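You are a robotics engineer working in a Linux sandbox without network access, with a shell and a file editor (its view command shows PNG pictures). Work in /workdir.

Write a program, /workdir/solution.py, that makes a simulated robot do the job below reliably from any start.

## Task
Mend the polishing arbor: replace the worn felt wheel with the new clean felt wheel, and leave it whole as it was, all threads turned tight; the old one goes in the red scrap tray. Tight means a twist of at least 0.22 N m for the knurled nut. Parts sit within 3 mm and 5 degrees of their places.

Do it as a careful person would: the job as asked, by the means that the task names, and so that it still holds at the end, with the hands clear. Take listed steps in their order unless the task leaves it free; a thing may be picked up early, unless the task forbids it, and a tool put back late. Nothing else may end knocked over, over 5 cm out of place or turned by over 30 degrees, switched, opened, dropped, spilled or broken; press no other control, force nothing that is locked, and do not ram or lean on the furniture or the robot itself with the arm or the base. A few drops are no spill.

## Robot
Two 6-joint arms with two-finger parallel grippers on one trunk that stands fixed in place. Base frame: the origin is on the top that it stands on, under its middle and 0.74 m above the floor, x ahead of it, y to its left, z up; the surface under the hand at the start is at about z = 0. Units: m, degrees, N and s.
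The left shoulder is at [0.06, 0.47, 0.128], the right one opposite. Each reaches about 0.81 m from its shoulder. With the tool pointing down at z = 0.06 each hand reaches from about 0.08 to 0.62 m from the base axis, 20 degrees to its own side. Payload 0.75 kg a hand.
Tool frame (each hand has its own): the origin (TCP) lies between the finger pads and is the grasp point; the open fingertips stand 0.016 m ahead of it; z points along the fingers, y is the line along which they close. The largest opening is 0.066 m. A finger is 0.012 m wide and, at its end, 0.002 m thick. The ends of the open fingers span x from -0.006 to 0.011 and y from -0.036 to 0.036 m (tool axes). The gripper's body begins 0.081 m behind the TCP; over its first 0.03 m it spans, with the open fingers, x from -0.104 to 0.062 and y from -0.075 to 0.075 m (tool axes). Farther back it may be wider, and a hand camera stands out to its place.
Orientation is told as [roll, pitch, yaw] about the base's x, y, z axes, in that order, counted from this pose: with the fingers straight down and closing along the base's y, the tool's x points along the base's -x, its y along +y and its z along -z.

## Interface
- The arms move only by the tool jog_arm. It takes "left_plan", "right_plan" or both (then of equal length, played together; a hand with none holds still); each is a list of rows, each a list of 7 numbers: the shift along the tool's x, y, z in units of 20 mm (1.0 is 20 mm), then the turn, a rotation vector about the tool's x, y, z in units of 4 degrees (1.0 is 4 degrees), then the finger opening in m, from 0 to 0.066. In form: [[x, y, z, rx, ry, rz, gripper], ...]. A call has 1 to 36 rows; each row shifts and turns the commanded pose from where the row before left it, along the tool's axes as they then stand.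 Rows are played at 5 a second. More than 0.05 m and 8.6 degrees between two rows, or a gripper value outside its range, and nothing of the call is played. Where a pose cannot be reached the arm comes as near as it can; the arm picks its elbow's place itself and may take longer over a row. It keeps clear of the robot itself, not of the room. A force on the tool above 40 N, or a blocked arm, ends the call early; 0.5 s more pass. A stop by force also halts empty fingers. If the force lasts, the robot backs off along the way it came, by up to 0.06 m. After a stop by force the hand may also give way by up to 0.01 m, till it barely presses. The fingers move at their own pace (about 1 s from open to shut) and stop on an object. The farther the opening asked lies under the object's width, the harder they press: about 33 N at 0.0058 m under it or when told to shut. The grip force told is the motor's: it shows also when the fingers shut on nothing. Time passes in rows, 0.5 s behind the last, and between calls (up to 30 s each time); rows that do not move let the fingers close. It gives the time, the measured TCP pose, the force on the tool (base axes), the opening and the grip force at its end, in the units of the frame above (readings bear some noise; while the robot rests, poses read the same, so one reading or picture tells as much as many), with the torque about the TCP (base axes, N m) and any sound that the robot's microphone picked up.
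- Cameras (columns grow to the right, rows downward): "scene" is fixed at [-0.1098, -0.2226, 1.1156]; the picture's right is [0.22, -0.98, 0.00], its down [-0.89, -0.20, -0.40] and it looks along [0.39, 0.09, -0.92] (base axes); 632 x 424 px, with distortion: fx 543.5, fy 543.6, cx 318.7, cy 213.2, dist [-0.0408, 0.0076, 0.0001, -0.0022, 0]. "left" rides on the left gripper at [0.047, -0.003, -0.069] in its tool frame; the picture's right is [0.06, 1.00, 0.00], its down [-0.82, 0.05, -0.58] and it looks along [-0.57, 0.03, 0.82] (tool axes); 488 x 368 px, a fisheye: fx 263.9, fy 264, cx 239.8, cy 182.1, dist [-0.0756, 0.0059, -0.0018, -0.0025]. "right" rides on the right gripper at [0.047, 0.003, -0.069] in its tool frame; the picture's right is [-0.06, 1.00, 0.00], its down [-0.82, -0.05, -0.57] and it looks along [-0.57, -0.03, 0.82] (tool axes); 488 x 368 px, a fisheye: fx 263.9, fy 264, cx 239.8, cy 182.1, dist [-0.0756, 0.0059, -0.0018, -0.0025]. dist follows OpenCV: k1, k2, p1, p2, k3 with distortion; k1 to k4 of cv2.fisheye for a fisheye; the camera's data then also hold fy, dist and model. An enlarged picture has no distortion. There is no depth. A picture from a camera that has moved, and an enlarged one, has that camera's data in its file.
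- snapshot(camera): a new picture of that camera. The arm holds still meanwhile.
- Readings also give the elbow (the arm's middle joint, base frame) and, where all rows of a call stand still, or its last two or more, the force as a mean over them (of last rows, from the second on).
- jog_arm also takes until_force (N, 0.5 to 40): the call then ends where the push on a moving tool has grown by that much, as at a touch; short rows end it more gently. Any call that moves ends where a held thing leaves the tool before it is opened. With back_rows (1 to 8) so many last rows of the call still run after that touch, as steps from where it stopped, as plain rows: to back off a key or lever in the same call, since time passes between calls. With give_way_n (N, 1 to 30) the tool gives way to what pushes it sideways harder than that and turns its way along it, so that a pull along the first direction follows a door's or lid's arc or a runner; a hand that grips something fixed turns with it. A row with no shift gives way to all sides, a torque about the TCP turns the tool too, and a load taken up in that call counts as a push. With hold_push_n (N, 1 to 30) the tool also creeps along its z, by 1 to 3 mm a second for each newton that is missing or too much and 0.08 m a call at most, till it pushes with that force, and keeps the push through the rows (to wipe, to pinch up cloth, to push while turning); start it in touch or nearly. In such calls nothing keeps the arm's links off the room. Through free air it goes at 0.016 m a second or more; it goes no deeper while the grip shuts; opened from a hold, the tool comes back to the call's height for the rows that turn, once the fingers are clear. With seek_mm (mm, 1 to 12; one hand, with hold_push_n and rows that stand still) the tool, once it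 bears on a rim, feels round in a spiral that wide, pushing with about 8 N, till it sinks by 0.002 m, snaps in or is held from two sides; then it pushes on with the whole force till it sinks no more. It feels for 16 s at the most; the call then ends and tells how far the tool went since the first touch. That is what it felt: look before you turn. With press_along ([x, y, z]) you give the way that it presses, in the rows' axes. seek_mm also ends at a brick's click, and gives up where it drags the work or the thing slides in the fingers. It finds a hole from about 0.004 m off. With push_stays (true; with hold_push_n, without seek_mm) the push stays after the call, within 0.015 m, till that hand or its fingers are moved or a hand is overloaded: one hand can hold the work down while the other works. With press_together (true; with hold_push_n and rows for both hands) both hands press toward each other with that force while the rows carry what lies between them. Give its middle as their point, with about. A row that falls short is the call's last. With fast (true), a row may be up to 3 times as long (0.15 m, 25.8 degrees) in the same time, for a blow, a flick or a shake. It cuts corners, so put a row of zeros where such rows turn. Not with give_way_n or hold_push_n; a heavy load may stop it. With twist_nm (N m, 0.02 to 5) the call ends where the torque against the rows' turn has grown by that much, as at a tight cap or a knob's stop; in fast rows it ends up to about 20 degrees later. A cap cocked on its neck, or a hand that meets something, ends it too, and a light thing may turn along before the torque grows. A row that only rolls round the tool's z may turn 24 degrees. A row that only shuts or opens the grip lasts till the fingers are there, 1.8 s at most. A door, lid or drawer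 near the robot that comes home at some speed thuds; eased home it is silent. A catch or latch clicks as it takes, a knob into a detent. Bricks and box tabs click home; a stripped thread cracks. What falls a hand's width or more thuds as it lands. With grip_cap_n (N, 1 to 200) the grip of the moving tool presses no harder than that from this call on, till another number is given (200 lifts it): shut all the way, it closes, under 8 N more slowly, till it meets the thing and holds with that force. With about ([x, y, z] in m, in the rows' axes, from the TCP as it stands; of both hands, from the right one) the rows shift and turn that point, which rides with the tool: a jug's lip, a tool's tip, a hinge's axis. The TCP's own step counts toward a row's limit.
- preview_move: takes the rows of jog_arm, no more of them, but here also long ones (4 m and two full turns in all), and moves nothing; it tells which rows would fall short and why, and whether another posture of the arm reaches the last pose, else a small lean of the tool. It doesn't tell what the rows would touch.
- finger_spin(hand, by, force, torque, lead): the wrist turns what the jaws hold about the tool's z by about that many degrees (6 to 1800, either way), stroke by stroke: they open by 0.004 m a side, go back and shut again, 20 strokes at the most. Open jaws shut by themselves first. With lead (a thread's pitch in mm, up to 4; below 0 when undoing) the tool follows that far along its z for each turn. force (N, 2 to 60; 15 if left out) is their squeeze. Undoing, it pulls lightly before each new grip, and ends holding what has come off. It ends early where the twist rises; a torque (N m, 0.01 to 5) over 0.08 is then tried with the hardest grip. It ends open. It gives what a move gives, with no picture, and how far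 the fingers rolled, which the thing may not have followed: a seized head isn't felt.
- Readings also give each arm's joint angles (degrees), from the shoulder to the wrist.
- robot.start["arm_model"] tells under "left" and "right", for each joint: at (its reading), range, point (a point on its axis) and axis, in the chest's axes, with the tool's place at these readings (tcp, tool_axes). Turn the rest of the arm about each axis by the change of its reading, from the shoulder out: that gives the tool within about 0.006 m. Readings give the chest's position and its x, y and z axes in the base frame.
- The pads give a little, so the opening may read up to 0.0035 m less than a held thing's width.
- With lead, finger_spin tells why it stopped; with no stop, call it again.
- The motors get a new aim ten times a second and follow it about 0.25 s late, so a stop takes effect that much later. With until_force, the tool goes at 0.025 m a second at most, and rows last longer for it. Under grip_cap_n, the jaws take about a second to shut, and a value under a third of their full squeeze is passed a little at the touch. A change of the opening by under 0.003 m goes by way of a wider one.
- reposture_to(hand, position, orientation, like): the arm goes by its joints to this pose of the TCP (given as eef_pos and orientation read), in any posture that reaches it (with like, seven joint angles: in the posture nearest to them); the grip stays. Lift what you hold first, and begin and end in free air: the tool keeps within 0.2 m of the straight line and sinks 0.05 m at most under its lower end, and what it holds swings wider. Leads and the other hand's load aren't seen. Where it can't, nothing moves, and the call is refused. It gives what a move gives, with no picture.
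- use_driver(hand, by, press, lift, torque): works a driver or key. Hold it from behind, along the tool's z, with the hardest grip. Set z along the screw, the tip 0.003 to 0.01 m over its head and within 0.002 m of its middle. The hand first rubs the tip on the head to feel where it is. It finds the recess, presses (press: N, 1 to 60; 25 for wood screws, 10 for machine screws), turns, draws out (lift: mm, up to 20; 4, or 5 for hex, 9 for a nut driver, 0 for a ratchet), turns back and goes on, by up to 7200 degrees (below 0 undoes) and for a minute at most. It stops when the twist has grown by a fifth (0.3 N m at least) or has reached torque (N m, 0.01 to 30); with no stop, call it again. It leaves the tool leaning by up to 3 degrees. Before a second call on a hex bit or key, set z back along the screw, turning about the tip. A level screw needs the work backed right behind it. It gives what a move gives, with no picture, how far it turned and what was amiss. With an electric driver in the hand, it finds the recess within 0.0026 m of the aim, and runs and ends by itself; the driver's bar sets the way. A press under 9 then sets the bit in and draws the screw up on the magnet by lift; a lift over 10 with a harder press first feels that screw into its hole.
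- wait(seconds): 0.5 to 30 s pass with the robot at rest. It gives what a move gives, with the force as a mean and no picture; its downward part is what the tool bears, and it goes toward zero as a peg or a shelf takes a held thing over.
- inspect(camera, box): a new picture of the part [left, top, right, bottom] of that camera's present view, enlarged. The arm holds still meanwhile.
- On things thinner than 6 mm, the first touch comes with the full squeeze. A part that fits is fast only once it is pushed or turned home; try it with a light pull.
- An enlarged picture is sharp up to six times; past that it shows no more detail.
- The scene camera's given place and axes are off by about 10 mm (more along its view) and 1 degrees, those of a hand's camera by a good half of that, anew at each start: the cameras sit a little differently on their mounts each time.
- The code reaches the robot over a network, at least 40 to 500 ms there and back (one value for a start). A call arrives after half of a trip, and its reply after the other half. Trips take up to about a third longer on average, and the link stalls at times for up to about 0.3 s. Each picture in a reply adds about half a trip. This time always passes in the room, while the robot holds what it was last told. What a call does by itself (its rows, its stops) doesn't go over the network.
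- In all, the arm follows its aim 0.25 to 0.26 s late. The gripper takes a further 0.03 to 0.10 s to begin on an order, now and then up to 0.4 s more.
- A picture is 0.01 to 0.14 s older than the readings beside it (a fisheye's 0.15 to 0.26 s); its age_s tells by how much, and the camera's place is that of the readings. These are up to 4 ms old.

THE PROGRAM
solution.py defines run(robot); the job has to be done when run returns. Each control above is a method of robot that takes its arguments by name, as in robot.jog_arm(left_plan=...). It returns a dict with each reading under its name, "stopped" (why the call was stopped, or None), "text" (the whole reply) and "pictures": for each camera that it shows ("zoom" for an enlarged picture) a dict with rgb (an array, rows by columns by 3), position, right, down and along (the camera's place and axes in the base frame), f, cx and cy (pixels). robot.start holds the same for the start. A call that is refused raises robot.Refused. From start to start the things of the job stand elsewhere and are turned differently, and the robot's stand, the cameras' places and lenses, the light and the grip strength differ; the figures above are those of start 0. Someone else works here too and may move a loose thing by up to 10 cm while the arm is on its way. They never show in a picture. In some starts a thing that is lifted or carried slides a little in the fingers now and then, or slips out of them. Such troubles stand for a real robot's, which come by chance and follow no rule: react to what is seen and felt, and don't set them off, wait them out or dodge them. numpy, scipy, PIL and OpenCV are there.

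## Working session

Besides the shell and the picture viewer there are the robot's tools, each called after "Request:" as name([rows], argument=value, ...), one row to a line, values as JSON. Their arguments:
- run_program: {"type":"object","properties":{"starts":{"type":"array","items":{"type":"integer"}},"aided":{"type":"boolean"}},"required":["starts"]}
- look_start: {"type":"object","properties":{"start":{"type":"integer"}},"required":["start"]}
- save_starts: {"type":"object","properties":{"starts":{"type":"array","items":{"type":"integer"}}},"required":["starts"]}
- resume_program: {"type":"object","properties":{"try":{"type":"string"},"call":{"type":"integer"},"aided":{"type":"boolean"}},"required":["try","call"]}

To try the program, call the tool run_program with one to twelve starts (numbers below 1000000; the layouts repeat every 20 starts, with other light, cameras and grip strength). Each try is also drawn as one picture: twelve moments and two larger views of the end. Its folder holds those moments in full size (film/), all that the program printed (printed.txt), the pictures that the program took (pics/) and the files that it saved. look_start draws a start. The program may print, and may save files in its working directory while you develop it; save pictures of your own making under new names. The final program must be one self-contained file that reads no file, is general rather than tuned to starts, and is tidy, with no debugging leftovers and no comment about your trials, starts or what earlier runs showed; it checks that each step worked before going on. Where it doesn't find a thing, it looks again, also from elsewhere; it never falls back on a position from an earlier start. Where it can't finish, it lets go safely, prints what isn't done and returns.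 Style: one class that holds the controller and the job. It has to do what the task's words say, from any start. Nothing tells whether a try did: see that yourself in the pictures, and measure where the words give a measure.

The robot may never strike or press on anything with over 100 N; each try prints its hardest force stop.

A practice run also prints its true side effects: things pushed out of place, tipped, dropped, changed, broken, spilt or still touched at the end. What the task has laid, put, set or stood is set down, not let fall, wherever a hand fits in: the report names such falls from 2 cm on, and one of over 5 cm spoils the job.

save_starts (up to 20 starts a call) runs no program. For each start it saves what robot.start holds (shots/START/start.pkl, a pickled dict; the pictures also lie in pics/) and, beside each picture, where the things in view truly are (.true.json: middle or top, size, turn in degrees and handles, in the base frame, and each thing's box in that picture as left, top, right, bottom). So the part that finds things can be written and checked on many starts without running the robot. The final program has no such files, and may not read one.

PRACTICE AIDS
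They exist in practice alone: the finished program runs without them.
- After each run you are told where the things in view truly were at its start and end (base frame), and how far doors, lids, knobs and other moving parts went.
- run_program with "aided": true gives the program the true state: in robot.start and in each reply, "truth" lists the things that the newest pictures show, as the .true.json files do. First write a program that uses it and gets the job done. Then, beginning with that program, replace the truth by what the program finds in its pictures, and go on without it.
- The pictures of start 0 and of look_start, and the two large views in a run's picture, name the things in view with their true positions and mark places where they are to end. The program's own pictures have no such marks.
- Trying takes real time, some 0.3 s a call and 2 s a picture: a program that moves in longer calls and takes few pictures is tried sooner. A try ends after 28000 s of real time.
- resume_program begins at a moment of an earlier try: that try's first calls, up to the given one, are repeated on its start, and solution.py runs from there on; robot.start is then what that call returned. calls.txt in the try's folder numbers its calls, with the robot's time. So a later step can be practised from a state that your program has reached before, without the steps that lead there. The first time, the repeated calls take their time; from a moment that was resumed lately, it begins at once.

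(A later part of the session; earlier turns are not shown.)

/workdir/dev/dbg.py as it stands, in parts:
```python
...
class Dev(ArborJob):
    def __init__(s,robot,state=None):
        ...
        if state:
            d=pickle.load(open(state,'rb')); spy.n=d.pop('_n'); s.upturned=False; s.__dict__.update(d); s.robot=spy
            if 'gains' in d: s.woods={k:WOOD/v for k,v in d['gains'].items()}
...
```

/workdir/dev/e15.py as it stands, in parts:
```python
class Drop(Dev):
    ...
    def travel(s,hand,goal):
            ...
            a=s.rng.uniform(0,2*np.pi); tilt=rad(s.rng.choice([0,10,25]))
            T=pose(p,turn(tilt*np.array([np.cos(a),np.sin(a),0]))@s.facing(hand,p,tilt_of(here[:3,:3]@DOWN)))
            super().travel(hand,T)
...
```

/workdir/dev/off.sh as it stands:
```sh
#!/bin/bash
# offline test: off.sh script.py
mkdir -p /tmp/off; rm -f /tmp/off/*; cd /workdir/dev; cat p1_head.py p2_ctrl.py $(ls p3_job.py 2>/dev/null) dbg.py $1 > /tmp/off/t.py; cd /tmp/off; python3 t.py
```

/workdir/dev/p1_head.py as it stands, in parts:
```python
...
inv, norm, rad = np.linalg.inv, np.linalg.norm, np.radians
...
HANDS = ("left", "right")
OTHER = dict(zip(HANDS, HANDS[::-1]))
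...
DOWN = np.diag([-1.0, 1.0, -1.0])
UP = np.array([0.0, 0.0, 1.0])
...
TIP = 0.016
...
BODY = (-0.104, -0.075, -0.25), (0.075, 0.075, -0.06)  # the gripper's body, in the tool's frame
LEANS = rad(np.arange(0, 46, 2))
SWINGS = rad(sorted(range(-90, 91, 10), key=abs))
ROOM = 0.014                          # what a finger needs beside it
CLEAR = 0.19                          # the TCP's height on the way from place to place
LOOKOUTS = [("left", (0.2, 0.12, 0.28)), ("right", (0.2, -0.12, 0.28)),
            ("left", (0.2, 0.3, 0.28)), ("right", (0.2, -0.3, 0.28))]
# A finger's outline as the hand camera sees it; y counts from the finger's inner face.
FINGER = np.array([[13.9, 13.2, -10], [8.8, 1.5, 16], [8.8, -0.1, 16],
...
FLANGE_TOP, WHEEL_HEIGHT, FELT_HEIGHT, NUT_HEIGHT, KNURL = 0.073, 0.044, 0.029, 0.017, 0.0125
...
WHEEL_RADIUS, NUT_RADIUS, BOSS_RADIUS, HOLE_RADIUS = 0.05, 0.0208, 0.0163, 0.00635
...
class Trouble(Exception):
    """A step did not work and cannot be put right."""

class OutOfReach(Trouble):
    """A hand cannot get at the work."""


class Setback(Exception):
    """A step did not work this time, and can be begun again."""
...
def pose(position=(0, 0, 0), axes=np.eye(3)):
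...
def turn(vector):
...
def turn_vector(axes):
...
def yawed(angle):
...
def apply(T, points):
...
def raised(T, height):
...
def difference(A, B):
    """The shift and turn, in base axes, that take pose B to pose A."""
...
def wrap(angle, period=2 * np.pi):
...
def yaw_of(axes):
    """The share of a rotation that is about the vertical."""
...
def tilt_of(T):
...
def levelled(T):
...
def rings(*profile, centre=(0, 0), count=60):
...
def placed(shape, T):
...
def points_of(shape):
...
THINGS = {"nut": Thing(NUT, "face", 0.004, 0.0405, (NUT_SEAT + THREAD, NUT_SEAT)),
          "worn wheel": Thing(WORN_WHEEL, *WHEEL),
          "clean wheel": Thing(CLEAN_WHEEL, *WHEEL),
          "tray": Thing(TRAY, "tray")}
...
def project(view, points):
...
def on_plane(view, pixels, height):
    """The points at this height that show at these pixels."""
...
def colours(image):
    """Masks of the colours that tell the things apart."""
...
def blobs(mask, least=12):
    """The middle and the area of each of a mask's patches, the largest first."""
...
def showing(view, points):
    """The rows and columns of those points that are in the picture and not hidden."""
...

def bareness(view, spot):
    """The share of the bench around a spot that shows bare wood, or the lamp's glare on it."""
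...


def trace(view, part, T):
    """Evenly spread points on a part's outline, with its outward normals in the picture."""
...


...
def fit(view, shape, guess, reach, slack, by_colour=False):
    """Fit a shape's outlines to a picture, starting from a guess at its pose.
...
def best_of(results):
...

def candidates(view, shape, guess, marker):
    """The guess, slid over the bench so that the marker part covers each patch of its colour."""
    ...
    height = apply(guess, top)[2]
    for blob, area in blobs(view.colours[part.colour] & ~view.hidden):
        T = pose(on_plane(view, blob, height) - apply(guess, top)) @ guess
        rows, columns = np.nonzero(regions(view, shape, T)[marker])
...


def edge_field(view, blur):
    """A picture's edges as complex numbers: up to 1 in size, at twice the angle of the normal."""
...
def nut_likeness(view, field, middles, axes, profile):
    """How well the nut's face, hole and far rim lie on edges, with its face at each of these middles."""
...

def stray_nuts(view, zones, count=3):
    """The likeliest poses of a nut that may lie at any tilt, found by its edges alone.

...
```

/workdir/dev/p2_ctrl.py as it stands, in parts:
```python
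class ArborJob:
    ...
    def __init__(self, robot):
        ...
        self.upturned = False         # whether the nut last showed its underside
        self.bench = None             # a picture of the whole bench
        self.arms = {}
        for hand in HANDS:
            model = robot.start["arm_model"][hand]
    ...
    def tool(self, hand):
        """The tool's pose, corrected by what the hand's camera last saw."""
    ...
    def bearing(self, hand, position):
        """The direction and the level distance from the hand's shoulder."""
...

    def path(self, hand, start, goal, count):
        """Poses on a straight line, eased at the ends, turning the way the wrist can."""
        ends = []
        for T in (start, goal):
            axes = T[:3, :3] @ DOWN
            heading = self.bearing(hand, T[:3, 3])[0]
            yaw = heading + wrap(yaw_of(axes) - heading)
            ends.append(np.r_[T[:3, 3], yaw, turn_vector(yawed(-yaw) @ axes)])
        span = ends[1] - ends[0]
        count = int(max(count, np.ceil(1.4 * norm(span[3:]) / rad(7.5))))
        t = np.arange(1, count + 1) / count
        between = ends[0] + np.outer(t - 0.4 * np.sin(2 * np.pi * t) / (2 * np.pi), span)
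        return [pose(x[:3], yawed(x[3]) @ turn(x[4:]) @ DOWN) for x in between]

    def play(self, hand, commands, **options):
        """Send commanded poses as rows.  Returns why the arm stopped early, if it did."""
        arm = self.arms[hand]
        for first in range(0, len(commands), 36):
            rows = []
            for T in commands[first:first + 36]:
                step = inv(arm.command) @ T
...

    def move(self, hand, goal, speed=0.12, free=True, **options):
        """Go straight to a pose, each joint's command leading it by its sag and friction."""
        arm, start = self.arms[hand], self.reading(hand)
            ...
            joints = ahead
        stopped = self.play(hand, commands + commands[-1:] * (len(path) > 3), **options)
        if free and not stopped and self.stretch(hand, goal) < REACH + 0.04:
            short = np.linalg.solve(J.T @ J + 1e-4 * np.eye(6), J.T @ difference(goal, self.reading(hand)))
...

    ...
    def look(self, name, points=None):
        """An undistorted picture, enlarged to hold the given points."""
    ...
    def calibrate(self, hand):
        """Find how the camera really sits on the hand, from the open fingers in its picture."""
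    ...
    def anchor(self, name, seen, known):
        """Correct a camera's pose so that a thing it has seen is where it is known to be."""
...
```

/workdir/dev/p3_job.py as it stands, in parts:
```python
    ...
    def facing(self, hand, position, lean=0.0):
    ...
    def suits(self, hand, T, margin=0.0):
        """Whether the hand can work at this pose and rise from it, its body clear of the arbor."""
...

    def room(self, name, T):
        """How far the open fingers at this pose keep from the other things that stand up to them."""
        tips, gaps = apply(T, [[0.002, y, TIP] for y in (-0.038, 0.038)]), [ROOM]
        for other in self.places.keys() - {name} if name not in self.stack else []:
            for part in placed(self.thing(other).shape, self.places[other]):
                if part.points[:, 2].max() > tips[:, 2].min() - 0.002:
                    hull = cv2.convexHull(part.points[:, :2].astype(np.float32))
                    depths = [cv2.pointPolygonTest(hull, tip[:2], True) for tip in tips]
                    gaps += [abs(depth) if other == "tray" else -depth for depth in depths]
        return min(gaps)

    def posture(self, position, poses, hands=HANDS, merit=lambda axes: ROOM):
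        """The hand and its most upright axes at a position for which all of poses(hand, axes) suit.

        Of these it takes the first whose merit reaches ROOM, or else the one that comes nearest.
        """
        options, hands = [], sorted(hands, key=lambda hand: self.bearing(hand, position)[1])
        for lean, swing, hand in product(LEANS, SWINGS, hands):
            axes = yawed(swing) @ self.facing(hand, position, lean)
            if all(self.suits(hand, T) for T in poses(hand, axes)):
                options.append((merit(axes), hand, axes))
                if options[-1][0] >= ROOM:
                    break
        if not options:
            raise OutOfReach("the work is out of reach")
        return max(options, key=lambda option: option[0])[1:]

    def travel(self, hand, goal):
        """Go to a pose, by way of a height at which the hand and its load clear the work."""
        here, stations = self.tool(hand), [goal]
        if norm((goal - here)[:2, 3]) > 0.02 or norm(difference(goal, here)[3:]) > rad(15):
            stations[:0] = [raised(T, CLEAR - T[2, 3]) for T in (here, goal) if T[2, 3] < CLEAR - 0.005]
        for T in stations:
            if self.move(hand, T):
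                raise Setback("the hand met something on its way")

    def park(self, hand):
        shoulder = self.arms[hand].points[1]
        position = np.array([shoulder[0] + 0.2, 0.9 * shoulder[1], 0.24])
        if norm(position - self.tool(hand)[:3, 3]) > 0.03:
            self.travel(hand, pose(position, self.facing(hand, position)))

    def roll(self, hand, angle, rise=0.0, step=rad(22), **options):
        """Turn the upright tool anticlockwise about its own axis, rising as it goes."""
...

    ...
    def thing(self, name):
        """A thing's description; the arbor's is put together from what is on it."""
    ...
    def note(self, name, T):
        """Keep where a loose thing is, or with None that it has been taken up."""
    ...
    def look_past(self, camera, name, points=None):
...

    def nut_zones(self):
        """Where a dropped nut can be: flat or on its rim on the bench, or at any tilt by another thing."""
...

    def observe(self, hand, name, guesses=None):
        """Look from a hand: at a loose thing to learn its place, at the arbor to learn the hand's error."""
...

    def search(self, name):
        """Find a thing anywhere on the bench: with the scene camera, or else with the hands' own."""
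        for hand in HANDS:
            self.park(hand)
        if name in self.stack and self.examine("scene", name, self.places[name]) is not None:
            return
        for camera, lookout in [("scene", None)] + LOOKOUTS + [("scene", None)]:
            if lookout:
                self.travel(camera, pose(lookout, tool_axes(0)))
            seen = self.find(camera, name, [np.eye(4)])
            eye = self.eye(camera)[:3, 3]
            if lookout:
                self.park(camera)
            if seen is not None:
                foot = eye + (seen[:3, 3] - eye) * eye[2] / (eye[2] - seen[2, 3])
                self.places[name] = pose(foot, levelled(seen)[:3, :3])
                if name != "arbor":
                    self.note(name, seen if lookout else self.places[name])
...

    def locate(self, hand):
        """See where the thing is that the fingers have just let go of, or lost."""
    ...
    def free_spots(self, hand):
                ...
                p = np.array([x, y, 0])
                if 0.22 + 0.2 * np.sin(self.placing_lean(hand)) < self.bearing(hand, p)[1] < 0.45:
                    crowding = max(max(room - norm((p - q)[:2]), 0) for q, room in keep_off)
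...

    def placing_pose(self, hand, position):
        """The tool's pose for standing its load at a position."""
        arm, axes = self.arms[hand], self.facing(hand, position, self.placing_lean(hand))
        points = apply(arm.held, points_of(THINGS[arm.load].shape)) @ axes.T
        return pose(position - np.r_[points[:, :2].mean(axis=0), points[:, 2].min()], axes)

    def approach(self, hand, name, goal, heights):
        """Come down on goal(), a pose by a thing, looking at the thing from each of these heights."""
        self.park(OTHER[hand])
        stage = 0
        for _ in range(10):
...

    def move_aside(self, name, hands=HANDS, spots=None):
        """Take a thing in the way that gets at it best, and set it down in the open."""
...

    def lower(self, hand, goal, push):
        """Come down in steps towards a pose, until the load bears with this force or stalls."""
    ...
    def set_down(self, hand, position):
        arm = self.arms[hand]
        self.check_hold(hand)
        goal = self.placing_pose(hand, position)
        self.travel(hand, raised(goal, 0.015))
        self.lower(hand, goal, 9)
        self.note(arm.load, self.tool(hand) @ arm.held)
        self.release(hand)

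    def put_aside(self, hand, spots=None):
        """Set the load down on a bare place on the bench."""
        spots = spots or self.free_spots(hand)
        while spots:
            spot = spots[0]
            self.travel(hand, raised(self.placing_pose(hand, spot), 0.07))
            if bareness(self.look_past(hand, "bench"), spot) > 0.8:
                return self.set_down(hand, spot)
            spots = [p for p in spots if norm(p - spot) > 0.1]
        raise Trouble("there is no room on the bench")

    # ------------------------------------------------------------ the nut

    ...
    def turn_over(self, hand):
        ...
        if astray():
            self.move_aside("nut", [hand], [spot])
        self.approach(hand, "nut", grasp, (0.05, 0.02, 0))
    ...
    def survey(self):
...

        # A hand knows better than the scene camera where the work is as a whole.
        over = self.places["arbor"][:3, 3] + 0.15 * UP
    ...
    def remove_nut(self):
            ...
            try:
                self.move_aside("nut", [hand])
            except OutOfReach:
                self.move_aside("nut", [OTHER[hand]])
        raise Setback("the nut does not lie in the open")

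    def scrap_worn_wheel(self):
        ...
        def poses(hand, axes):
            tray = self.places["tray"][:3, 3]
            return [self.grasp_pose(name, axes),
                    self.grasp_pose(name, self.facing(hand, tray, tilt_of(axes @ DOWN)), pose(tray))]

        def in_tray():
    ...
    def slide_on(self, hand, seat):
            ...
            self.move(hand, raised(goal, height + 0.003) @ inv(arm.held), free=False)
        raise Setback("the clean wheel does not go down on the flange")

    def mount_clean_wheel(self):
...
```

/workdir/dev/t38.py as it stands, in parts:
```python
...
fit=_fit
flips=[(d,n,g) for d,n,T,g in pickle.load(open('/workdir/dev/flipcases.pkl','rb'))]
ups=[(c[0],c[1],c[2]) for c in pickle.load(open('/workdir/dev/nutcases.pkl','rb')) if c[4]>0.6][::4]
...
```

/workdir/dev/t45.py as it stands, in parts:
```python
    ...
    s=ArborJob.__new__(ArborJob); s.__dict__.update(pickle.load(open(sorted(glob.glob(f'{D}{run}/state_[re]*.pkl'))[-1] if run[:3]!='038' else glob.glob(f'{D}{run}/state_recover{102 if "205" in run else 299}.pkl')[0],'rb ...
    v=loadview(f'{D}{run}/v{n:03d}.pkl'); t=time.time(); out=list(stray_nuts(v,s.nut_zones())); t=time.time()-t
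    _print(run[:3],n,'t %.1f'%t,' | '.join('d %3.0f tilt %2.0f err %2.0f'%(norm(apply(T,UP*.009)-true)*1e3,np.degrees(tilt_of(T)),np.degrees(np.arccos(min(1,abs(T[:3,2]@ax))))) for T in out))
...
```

View /workdir/pics/v.png

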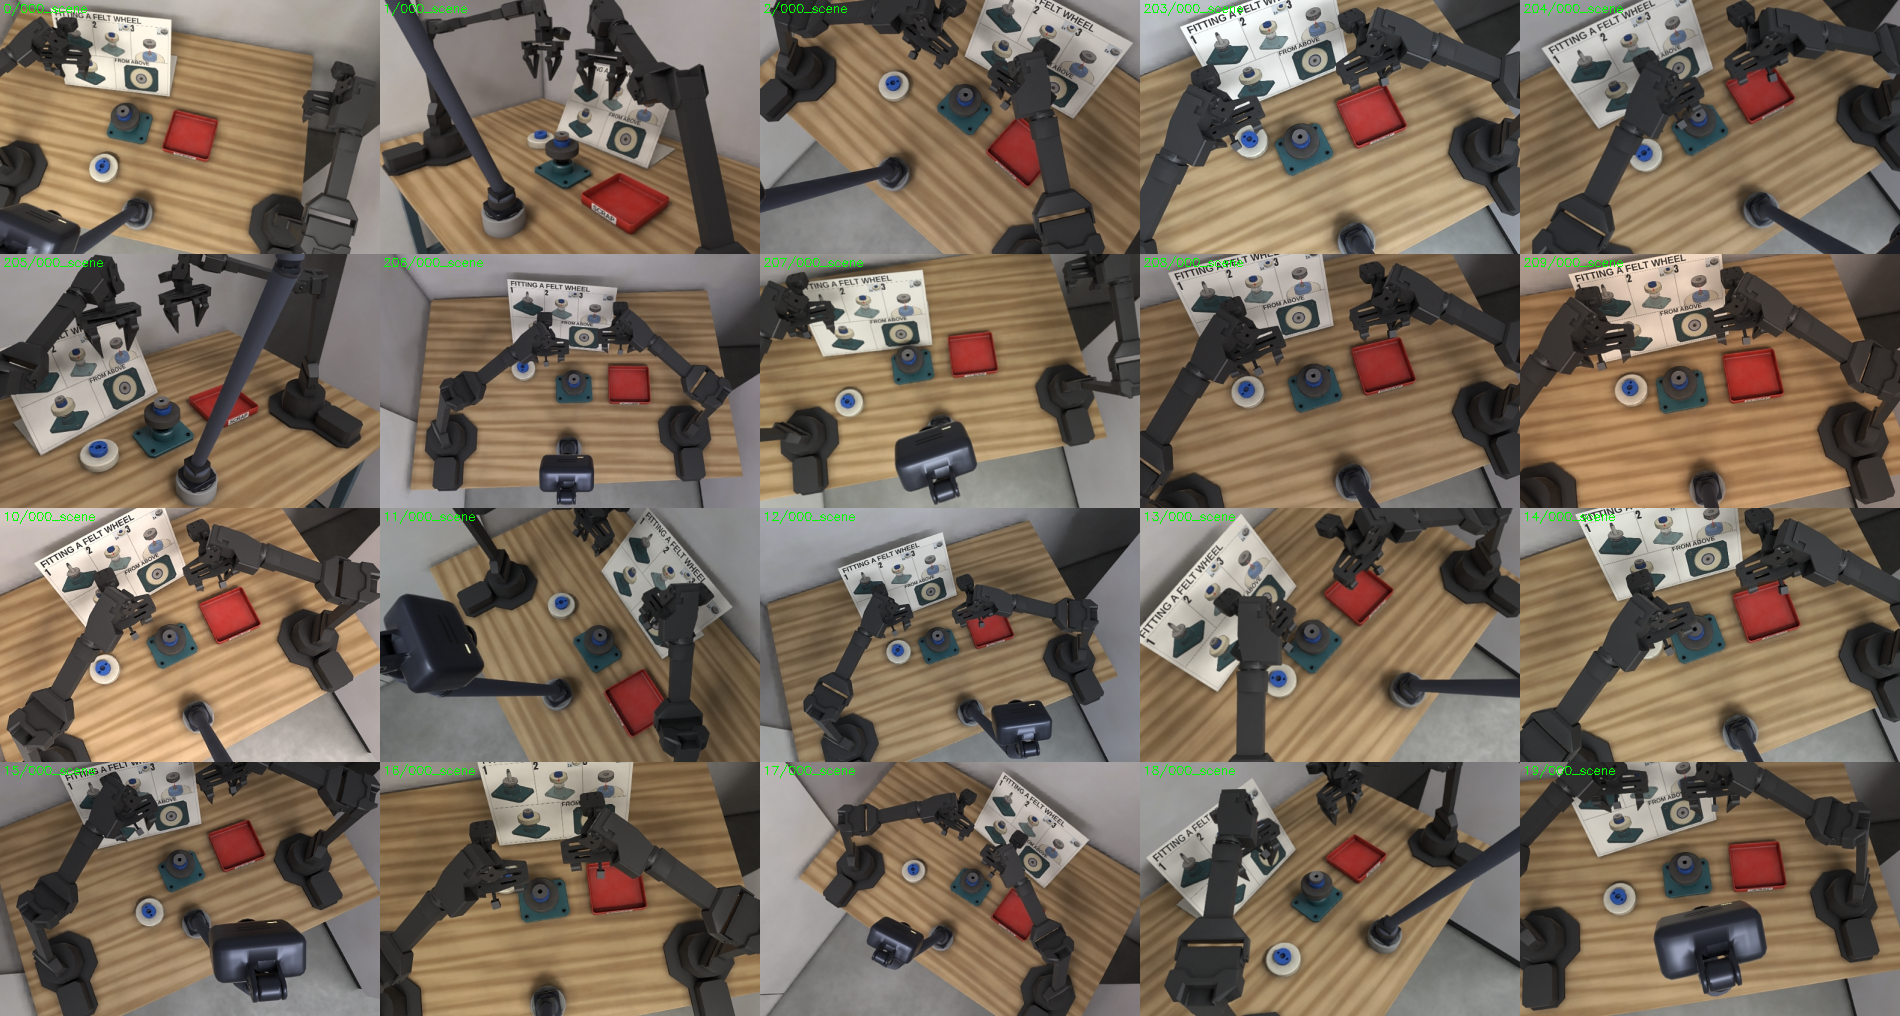

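```bash
cd /workdir; python3 - <<'EOF'
def sub(p,pairs):
    s=open(p).read()
    for a,b in pairs:
        assert s.count(a)==1,(s.count(a),a)
        s=s.replace(a,b)
    open(p,'w').write(s)
def between(p,a,b):
    s=open(p).read(); i=s.index(a); return s[i:s.index(b,i)] if b else s[i:]
p='dev/p1_head.py'
sub(p,[
(between(p,'LOOKOUTS =','# A finger'),
'''# Places from which a hand looks about: a heading towards the middle, and a distance from its shoulder.
PARKING = rad(14), 0.26
LOOKOUTS = (rad(55), 0.33), (rad(95), 0.28), (rad(25), 0.31)
'''),
('''class OutOfReach(Trouble):
    """A hand cannot get at the work."""


''',''),
(between(p,'def bareness(','def trace('),
'''def bareness(view, spot, doubt=0):
    """The share of the bench around a spot that shows bare; where little shows, it tends to doubt."""
    pixels = showing(view, rings((0.02, 0), (0.04, 0), (0.06, 0), centre=spot, count=24))
    bare = view.colours["wood"][pixels] | view.glare[pixels]
    return (bare.sum() + doubt * max(12 - len(bare), 0)) / max(len(bare), 12)


'''),
('''def candidates(view, shape, guess, marker):''','''def candidates(view, shape, guess, marker, possible):'''),
('''    for blob, area in blobs(view.colours[part.colour] & ~view.hidden):
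''','''    mask = view.colours[part.colour] & ~view.hidden
    mask[mask] = possible(on_plane(view, np.argwhere(mask)[:, ::-1], height))
    for blob, area in blobs(mask):
'''),
(between(p,'def stray_nuts(',None),
'''def stray_nuts(view, possible, count=3):
    """The likeliest poses of a nut that may lie at any tilt, found by its edges alone."""
    field, (bent, edgy) = edge_field(view, 0.8)[0], edge_field(view, 3)
    unpainted = gaussian_filter(view.colours["unpainted"] * 1.0, 7) > 0.7
    seeds = 2 * np.argwhere(((edgy - abs(bent) > 0.1) & unpainted)[::2, ::2])[:, ::-1]
    middles = np.vstack([on_plane(view, seeds, height) for height in (0.022, 0.05, 0.098, 0.123)])
    middles = middles[possible(middles)]
    sights = view.camera[:3, 3] - middles
    least = np.maximum(0.25 * norm(sights, axis=1), 1.6 * norm(sights, axis=1) ** 2)
    found = []
    for tilt in (0, 15, 30, 45, 65, 90):
        for heading in np.linspace(0, 2 * np.pi, 1 + tilt // 3, endpoint=False):
            axes = yawed(heading) @ turn([0, rad(tilt), 0])
            plain = middles[sights @ axes[:, 2] > least]  # neither edge on nor far off
            for radius, depth in ((NUT_RADIUS, KNURL), (BOSS_RADIUS, NUT_HEIGHT)) if len(plain) else []:
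                profile = (radius, 0), (HOLE_RADIUS, 0), (NUT_RADIUS, -depth)
                likeness = nut_likeness(view, field, plain, axes, profile)
                found += [(likeness[i], plain[i], axes) for i in np.argsort(-likeness)[:3]]
    found.sort(key=lambda guess: -guess[0])
    while found and count:
        _, middle, axes = found[0]
        yield pose(middle, axes) @ pose(-NUT_HEIGHT * UP)
        apart = norm(project(view, [guess[1] for guess in found]) - project(view, [middle]), axis=1)
        found, count = [guess for guess, gap in zip(found, apart) if gap > 12], count - 1


'''),
])
p='dev/p2_ctrl.py'
sub(p,[
('''        self.bench = None             # a picture of the whole bench
''','''        self.bench = None             # a picture of the whole bench
        self.knocks = 0               # how often a hand has met something on its way
'''),
(between(p,'    def path(','    def play('),
'''    def path(self, hand, start, goal, count):
        """Poses on a line, eased at the ends, turning the way the wrist can.

        The line bends round the shoulder, lest the elbow swing out behind it.
        """
        ends, shoulder = [], self.arms[hand].points[1, :2]
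        for T in (start, goal):
            axes = T[:3, :3] @ DOWN
            heading, distance = self.bearing(hand, T[:3, 3])
            yaw = heading + wrap(yaw_of(axes) - heading)
            ends.append(np.r_[T[:3, 3], yaw, turn_vector(yawed(-yaw) @ axes), min(distance, 0.3)])
        span = ends[1] - ends[0]
        count = int(max(count, np.ceil(1.4 * norm(span[3:7]) / rad(7.5))))
        t = np.arange(1, count + 1) / count
        between = ends[0] + np.outer(t - 0.4 * np.sin(2 * np.pi * t) / (2 * np.pi), span)
        out = between[:, :2] - shoulder
        between[:, :2] = shoulder + out * np.maximum(1, between[:, 7] / norm(out, axis=1))[:, None]
        return [pose(x[:3], yawed(x[3]) @ turn(x[4:7]) @ DOWN) for x in between]

'''),
('''        stopped = self.play(hand, commands + commands[-1:] * (len(path) > 3), **options)
''','''        lag = norm((commands[0] - arm.command)[:3, 3])
        commands[:0] = self.path(hand, arm.command, commands[0], 1 + lag // 0.035)[:-1]
        stopped = self.play(hand, commands + commands[-1:] * (len(path) > 3), **options)
'''),
('"""Go straight to a pose, each','"""Go to a pose, each'),
])
p='dev/p3_job.py'
sub(p,[
(between(p,'    def room(','    def roll('),
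'''    def room(self, name, T):
        """How far the hand, open at this pose, keeps from what is around a thing."""
        place = self.places[name][:3, 3]
        tips = apply(T, [[0.002, y, TIP] for y in (-0.038, 0.038)])
        # What stands behind the work may slope up from just beyond the thing.
        front = np.r_[tips, apply(T, [[BODY[0][0], y, -0.081] for y in (BODY[0][1], BODY[1][1])])]
        foot = max(self.places["arbor"][0, 3] + 0.09, place[0] + NUT_RADIUS)
        gaps = [ROOM, *(foot + 0.7 * front[:, 2] - front[:, 0])]
        for other in self.places.keys() - {name} if name not in self.stack else []:
            for part in placed(self.thing(other).shape, self.places[other]):
                if part.points[:, 2].max() > tips[:, 2].min() - 0.002:
                    hull = cv2.convexHull(part.points[:, :2].astype(np.float32))
                    inside, *depths = (cv2.pointPolygonTest(hull, p[:2], True) for p in (place, *tips))
                    gaps += [depth if other == "tray" and inside > 0 else -depth for depth in depths]
        return min(gaps)

    def posture(self, position, poses, merit=lambda hand, axes: ROOM):
        """The hand and its most upright axes at a position for which all of poses(hand, axes) suit.

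        Of these it takes the first whose merit reaches ROOM, or else the one that comes nearest.
        """
        options, hands = [], sorted(HANDS, key=lambda hand: self.bearing(hand, position)[1])
        for lean, swing, hand in product(LEANS, SWINGS, hands):
            axes = yawed(swing) @ self.facing(hand, position, lean)
            if all(self.suits(hand, T) for T in poses(hand, axes)):
                options.append((merit(hand, axes), hand, axes))
                if options[-1][0] >= ROOM:
                    break
        if not options:
            raise Trouble("the work is out of reach")
        return max(options, key=lambda option: option[0])[1:]

    def travel(self, hand, goal):
        """Go to a pose, by way of a height at which the hand and its load clear the work."""
        here, stations = self.tool(hand), [goal]
        if norm((goal - here)[:2, 3]) > 0.02 or norm(difference(goal, here)[3:]) > rad(15):
            stations[:0] = [raised(T, CLEAR - T[2, 3]) for T in (here, goal) if T[2, 3] < CLEAR - 0.005]
        for T in stations:
            if self.move(hand, T):
                self.knocks += 1
                raise (Setback if self.knocks < 4 else Trouble)("the hand met something on its way")

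    def park(self, hand, place=PARKING):
        shoulder, (heading, distance) = self.arms[hand].points[1], place
        position = shoulder * [1, 1, 0] + yawed(-np.sign(shoulder[1]) * heading) @ [distance, 0, 0.24]
        if norm(position - self.tool(hand)[:3, 3]) > 0.03:
            self.travel(hand, pose(position, self.facing(hand, position)))

'''),
(between(p,'    def nut_zones(','    def observe('),
'''    def could_hold_nut(self, points):
        """Which of these points are on the bench before the backdrop, or on top of another thing."""
        wood = self.bench.colours["wood"]
        pixels = np.clip(project(self.bench, points * [1, 1, 0]), 0, np.array(wood.shape[::-1]) - 1)
        before = wood[tuple(pixels.astype(int).T[::-1])] | (points[:, 0] < self.places["arbor"][0, 3])
        possible = before & (points[:, 0] > -0.15) & (points[:, 2] < 0.04)
        for name in self.places.keys() - {"nut"}:
            place = self.places[name][:3, 3]
            for part in self.thing(name).shape:
                possible |= ((norm((points - place)[:, :2], axis=1) < abs(part.points[:, :2]).max() + 0.025)
                             & (points[:, 2] < place[2] + part.points[:, 2].max() + 0.03))
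        return possible

    def find(self, camera, name, guesses):
        """The pose of a thing that is anywhere in a camera's view at about a guess's height, or None."""
        shape, marker = self.thing(name)[:2]
        view = self.look_past(camera, name)
        reach, slack = (12, (0.02, 0.02, 0.5)) if camera == "scene" else (30, (0.02, 0.1, 0.5))
        yaws = rad([0, 45, 90, 135] if name in ("arbor", "tray") else [0])
        possible = self.could_hold_nut if name == "nut" else lambda points: True

        def leads():
            for guess in guesses:
                for start in candidates(view, shape, guess, marker, possible):
                    rough = best_of(fit(view, shape, start @ pose(axes=yawed(yaw)), reach, slack, True)
                                    for yaw in yaws)
                    if rough.fill > 0.3 and rough.score > 0.2:
                        yield rough.pose, guess[2, 3]
            if name == "nut" and camera in HANDS:
                yield from ((T, T[2, 3]) for T in stray_nuts(view, possible))

        for T, height in leads():
            seen = self.examine(camera, name, T, slack)
            if seen is not None and abs(seen[2, 3] - height) < (0.06 if camera == "scene" else 0.03):
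                return seen
        return None

'''),
(between(p,'    def search(','    def locate('),
'''    def viewpoints(self):
        """Bring one camera after another to look over the bench, a hand that has lost its load first."""
        yield "scene"
        for hand in sorted(HANDS, key=lambda hand: self.arms[hand].load is None):
            for place in LOOKOUTS:
                self.park(hand, place)
                yield hand
            self.park(hand)
        yield "scene"

    def search(self, name):
        """Find a thing anywhere on the bench."""
        for hand in HANDS:
            self.park(hand)
        if name in self.stack and self.examine("scene", name, self.places[name]) is not None:
            return
        for camera in self.viewpoints():
            seen = self.find(camera, name, [np.eye(4)])
            if seen is not None:
                eye = self.eye(camera)[:3, 3]
                foot = eye + (seen[:3, 3] - eye) * eye[2] / (eye[2] - seen[2, 3])
                self.places[name] = pose(foot, levelled(seen)[:3, :3])
                if name != "arbor":
                    self.note(name, seen if camera in HANDS else self.places[name])
                elif camera == "scene":
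                    self.anchor(camera, seen, self.places[name])
                return
        raise Trouble(f"the {name} is nowhere to be seen")

'''),
("if 0.22 + 0.2 * np.sin(self.placing_lean(hand))","if 0.26 + 0.2 * np.sin(self.placing_lean(hand))"),
(between(p,'    def placing_pose(','    def approach('),
'''    def placing_pose(self, hand, position):
        """The tool's pose for standing its load at a position, swung round as far as it has to be."""
        arm, poses = self.arms[hand], []
        for swing in SWINGS:
            axes = yawed(swing) @ self.facing(hand, position, self.placing_lean(hand))
            points = apply(arm.held, points_of(THINGS[arm.load].shape)) @ axes.T
            poses.append(pose(position - np.r_[points[:, :2].mean(axis=0), points[:, 2].min()], axes))
        return next((T for T in poses if self.suits(hand, T, 0.01)), poses[0])

'''),
(between(p,'    def move_aside(','    def lower('),
'''    def move_aside(self, name, favoured=None, spots=None):
        """Take a thing in the way that gets at it best, and set it down in the open."""
        hand, axes = self.posture(
            self.places[name][:3, 3], lambda _, axes: [self.grasp_pose(name, axes)],
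            lambda hand, axes: self.grasp_merit(name, axes) - 0.003 * (favoured == OTHER[hand]))
        self.pick(hand, name, lambda: axes)
        self.put_aside(hand, spots)

'''),
(between(p,'    def put_aside(','    # ------------------------------------------------------------ the nut'),
'''    def put_aside(self, hand, spots=None):
        """Set the load down on a bare place on the bench, or the barest that there is."""
        spots, seen = spots or self.free_spots(hand), []
        while spots and len(seen) < 4 and max(seen, default=[0])[0] < 0.8:
            spot = spots[0]
            self.travel(hand, raised(self.placing_pose(hand, spot), 0.07))
            seen.append((bareness(self.look_past(hand, "bench"), spot, doubt=1), *spot))
            spots = [p for p in spots if norm(p - spot) > 0.1]
        self.set_down(hand, np.array(max(seen)[1:]))

'''),
('self.move_aside("nut", [hand], [spot])','self.move_aside("nut", hand, [spot])'),
(between(p,'        for hand in HANDS:\n            lookouts =','        # A hand knows better'),
'''        for hand in HANDS:
            for place in (PARKING, *LOOKOUTS):
                self.park(hand, place)
                if self.calibrate(hand):
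                    break
            else:
                raise Trouble(f"the {hand} camera does not show its fingers")
            self.park(hand)
        for name in ("arbor", "clean wheel", "tray"):
            self.search(name)
        for hand in HANDS:
            self.park(hand)
        self.bench = self.look("scene")

'''),
('''            try:
                self.move_aside("nut", [hand])
            except OutOfReach:
                self.move_aside("nut", [OTHER[hand]])
''','''            self.move_aside("nut", hand)
'''),
('''            tray = self.places["tray"][:3, 3]
            return [self.grasp_pose(name, axes),
                    self.grasp_pose(name, self.facing(hand, tray, tilt_of(axes @ DOWN)), pose(tray))]
''','''            wheel, tray = self.places[name][:3, 3], self.places["tray"][:3, 3]
            swing = yawed(self.bearing(hand, tray)[0] - self.bearing(hand, wheel)[0])
            return [self.grasp_pose(name, axes), self.grasp_pose(name, swing @ axes, pose(tray))]
'''),
('''            self.check_hold(hand)
            before, height = height, (self.tool(hand) @ arm.held - seat)[2, 3]
            if height < 0.003:
                return
''','''            self.check_hold(hand)
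            wheel = self.tool(hand) @ arm.held
            before, height = height, (wheel - seat)[2, 3]
            if height < 0.003:
                return
            if tilt_of(wheel) > rad(4.5):  # it is wedged, and has to come off again
                break
'''),
('''        raise Setback("the clean wheel does not go down on the flange")
''','''        self.move(hand, raised(self.tool(hand), 0.075 - height), 0.035, free=False)
        raise Setback("the clean wheel does not go down on the flange")
'''),
])
s=open('dev/dbg.py').read().replace("s.upturned=False; s.__dict__","s.upturned=False; s.knocks=0; s.__dict__"); open('dev/dbg.py','w').write(s)
s=open('dev/t45.py').read().replace("s.nut_zones()","s.could_hold_nut"); open('dev/t45.py','w').write(s)
EOF
grep -n "LOOKOUTS\|OutOfReach\|nut_zones" dev/p*.py; bash dev/off.sh t45.py
```

```text
dev/p1_head.py:34:LOOKOUTS = (rad(55), 0.33), (rad(95), 0.28), (rad(25), 0.31)
dev/p3_job.py:179:            for place in LOOKOUTS:
dev/p3_job.py:504:            for place in (PARKING, *LOOKOUTS):
031 293 t 2.4 d  10 tilt 90 err  0 | d  12 tilt 30 err 61 | d  28 tilt 45 err 90
031 297 t 2.2 d  25 tilt 45 err 45 | d  14 tilt 30 err 61 | d  28 tilt 15 err 83
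031 301 t 2.2 d  26 tilt 15 err 83 | d  27 tilt 45 err 74 | d 174 tilt 65 err 68
031 305 t 2.5 d  19 tilt 65 err 25 | d  24 tilt 30 err 60 | d  27 tilt 45 err 90
031 309 t 2.5 d  15 tilt 90 err  6 | d  19 tilt 30 err 65 | d  20 tilt 45 err 74
031 375 t 3.3 d  20 tilt 30 err 61 | d  15 tilt 45 err 45 | d  20 tilt 65 err 54
031 379 t 2.7 d  22 tilt 45 err 45 | d  22 tilt 30 err 78 | d  29 tilt 65 err 25
031 383 t 3.5 d  23 tilt 65 err 25 | d  17 tilt 45 err 49 | d  23 tilt 30 err 78
031 387 t 2.6 d  16 tilt 30 err 61 | d  17 tilt 45 err 45 | d 134 tilt 45 err 74
031 391 t 2.7 d   7 tilt 65 err 30 | d  11 tilt 15 err 83 | d  18 tilt 45 err 45
030 292 t 3.0 d   2 tilt 90 err  0 | d   6 tilt 30 err 61 | d  23 tilt 30 err 71
030 300 t 2.6 d  18 tilt 45 err 45 | d   7 tilt 30 err 61 | d  21 tilt 15 err 83
027 299 t 4.1 d   1 tilt 90 err  0 | d  17 tilt 65 err 54 | d 143 tilt 65 err 83
027 309 t 4.2 d   6 tilt 30 err 60 | d  19 tilt 15 err 83 | d   9 tilt 30 err 71
038 108 t 12.9 d   4 tilt 45 err 16 | d  22 tilt 65 err 87 | d 102 tilt 45 err 49
038 121 t 9.6 d  26 tilt 30 err  2 | d 104 tilt 65 err 71 | d   8 tilt 65 err 87
038 137 t 6.3 d 171 tilt 15 err 38 | d   2 tilt 30 err 55 | d 173 tilt 65 err 50
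038 142 t 7.9 d   2 tilt 30 err  2 | d 127 tilt 15 err 24 | d 303 tilt 65 err 81
038 178 t 8.3 d   2 tilt 30 err  2 | d 126 tilt 15 err 24 | d 194 tilt 30 err 43
038 305 t 6.2 d   6 tilt 15 err 15 | d 575 tilt 65 err 65 | d 537 tilt 65 err 65
0 3.1805546814635168e-15 [[-0.   0.   1. ]
 [ 0.1  0.2  0. ]]
20 19.999999999999993 [[ 0.  -0.   1. ]
 [ 0.1  0.2  0. ]]
40 39.99999999999999 [[0.  0.  1. ]
 [0.1 0.2 0. ]]
```

```bash
cd /workdir; cat > dev/ed.py <<'EOF'
def sub(p,pairs):
    s=open(p).read()
    for a,b in pairs:
        assert s.count(a)==1,(s.count(a),a)
        s=s.replace(a,b)
    open(p,'w').write(s)
def between(p,a,b):
    s=open(p).read(); i=s.index(a); return s[i:s.index(b,i)] if b else s[i:]
P1,P2,P3=('/workdir/dev/'+x for x in ('p1_head.py','p2_ctrl.py','p3_job.py'))
EOF
cd dev; python3 - <<'EOF'
from ed import *
sub(P1,[(between(P1,'    middles = np.vstack([on_plane(view, seeds','            for radius, depth in'),
'''    points = np.vstack([on_plane(view, seeds, height) for height in (0.022, 0.05, 0.098, 0.123)])
    found = []
    for tilt in (0, 15, 30, 45, 65, 90):
        middles = points[possible(points, propped=0 < tilt < 90)]
        sights = view.camera[:3, 3] - middles
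        least = np.maximum(0.25 * norm(sights, axis=1), 1.6 * norm(sights, axis=1) ** 2)
        for heading in np.linspace(0, 2 * np.pi, 1 + tilt // 3, endpoint=False):
            axes = yawed(heading) @ turn([0, rad(tilt), 0])
            plain = middles[sights @ axes[:, 2] > least]  # neither edge on nor far off
''')])
sub(P3,[('''    def could_hold_nut(self, points):
        """Which of these points are on the bench before the backdrop, or on top of another thing."""
''','''    def could_hold_nut(self, points, propped=False):
        """Which of these points are by another thing or, unless propped, on the bench before its backdrop."""
'''),("& (points[:, 2] < 0.04)\n","& (points[:, 2] < 0.04) & (not propped)\n")])
sub('/workdir/dev/e15.py',[("tilt_of(here[:3,:3]@DOWN)))","min(tilt_of(here[:3,:3]@DOWN),rad(20))))")])
EOF
cd ..; bash dev/off.sh t45.py; bash dev/mk.sh e15.py
```

```text
031 293 t 0.8 d  10 tilt 90 err  0 | d   8 tilt  0 err 90 | d 129 tilt 90 err 23
031 297 t 0.6 d  10 tilt  0 err 90 | d  29 tilt  0 err 90 | d 234 tilt 90 err 81
031 301 t 0.6 d  25 tilt  0 err 90 | d 174 tilt 90 err 58 | d  34 tilt 90 err 64
031 305 t 0.9 d  22 tilt  0 err 90 | d 183 tilt 90 err 64 | d 247 tilt 90 err 75
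031 309 t 0.7 d  15 tilt 90 err  6 | d  19 tilt  0 err 90 | d 375 tilt 45 err 49
031 375 t 0.9 d  18 tilt  0 err 90 | d   2 tilt 90 err  0 | d 208 tilt 90 err 46
031 379 t 0.7 d  22 tilt  0 err 90 | d  15 tilt  0 err 90 | d 190 tilt 90 err 23
031 383 t 1.0 d  20 tilt  0 err 90 | d 141 tilt 90 err 52 | d 293 tilt 30 err 61
031 387 t 1.1 d 276 tilt 15 err 75 | d  20 tilt  0 err 90 | d 136 tilt 90 err 41
031 391 t 1.2 d   9 tilt 90 err  6 | d  12 tilt  0 err 90 | d 318 tilt 65 err 30
030 292 t 0.8 d   2 tilt 90 err  0 | d 147 tilt 90 err 35 | d 125 tilt 90 err 12
030 300 t 0.6 d  11 tilt  0 err 90 | d   7 tilt  0 err 90 | d 234 tilt 90 err 81
027 299 t 1.0 d   1 tilt 90 err  0 | d 140 tilt 90 err 35 | d  18 tilt 90 err 12
027 309 t 1.0 d   1 tilt 90 err  0 | d  20 tilt  0 err 90 | d  20 tilt 90 err 35
038 108 t 9.1 d   4 tilt 45 err 16 | d  22 tilt 65 err 87 | d 102 tilt 45 err 49
038 121 t 6.4 d  26 tilt 30 err  2 | d 104 tilt 65 err 71 | d   8 tilt 65 err 87
038 137 t 4.9 d 171 tilt 15 err 38 | d   2 tilt 30 err 55 | d 173 tilt 65 err 50
038 142 t 5.9 d   2 tilt 30 err  2 | d 127 tilt 15 err 24 | d 303 tilt 65 err 81
038 178 t 6.3 d   2 tilt 30 err  2 | d 126 tilt 15 err 24 | d 194 tilt 30 err 43
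038 305 t 3.9 d   6 tilt  0 err  0 | d 251 tilt 90 err 90 | d  48 tilt 45 err 45
0 3.1805546814635168e-15 [[-0.   0.   1. ]
 [ 0.1  0.2  0. ]]
20 19.999999999999993 [[ 0.  -0.   1. ]
 [ 0.1  0.2  0. ]]
40 39.99999999999999 [[0.  0.  1. ]
 [0.1 0.2 0. ]]
```

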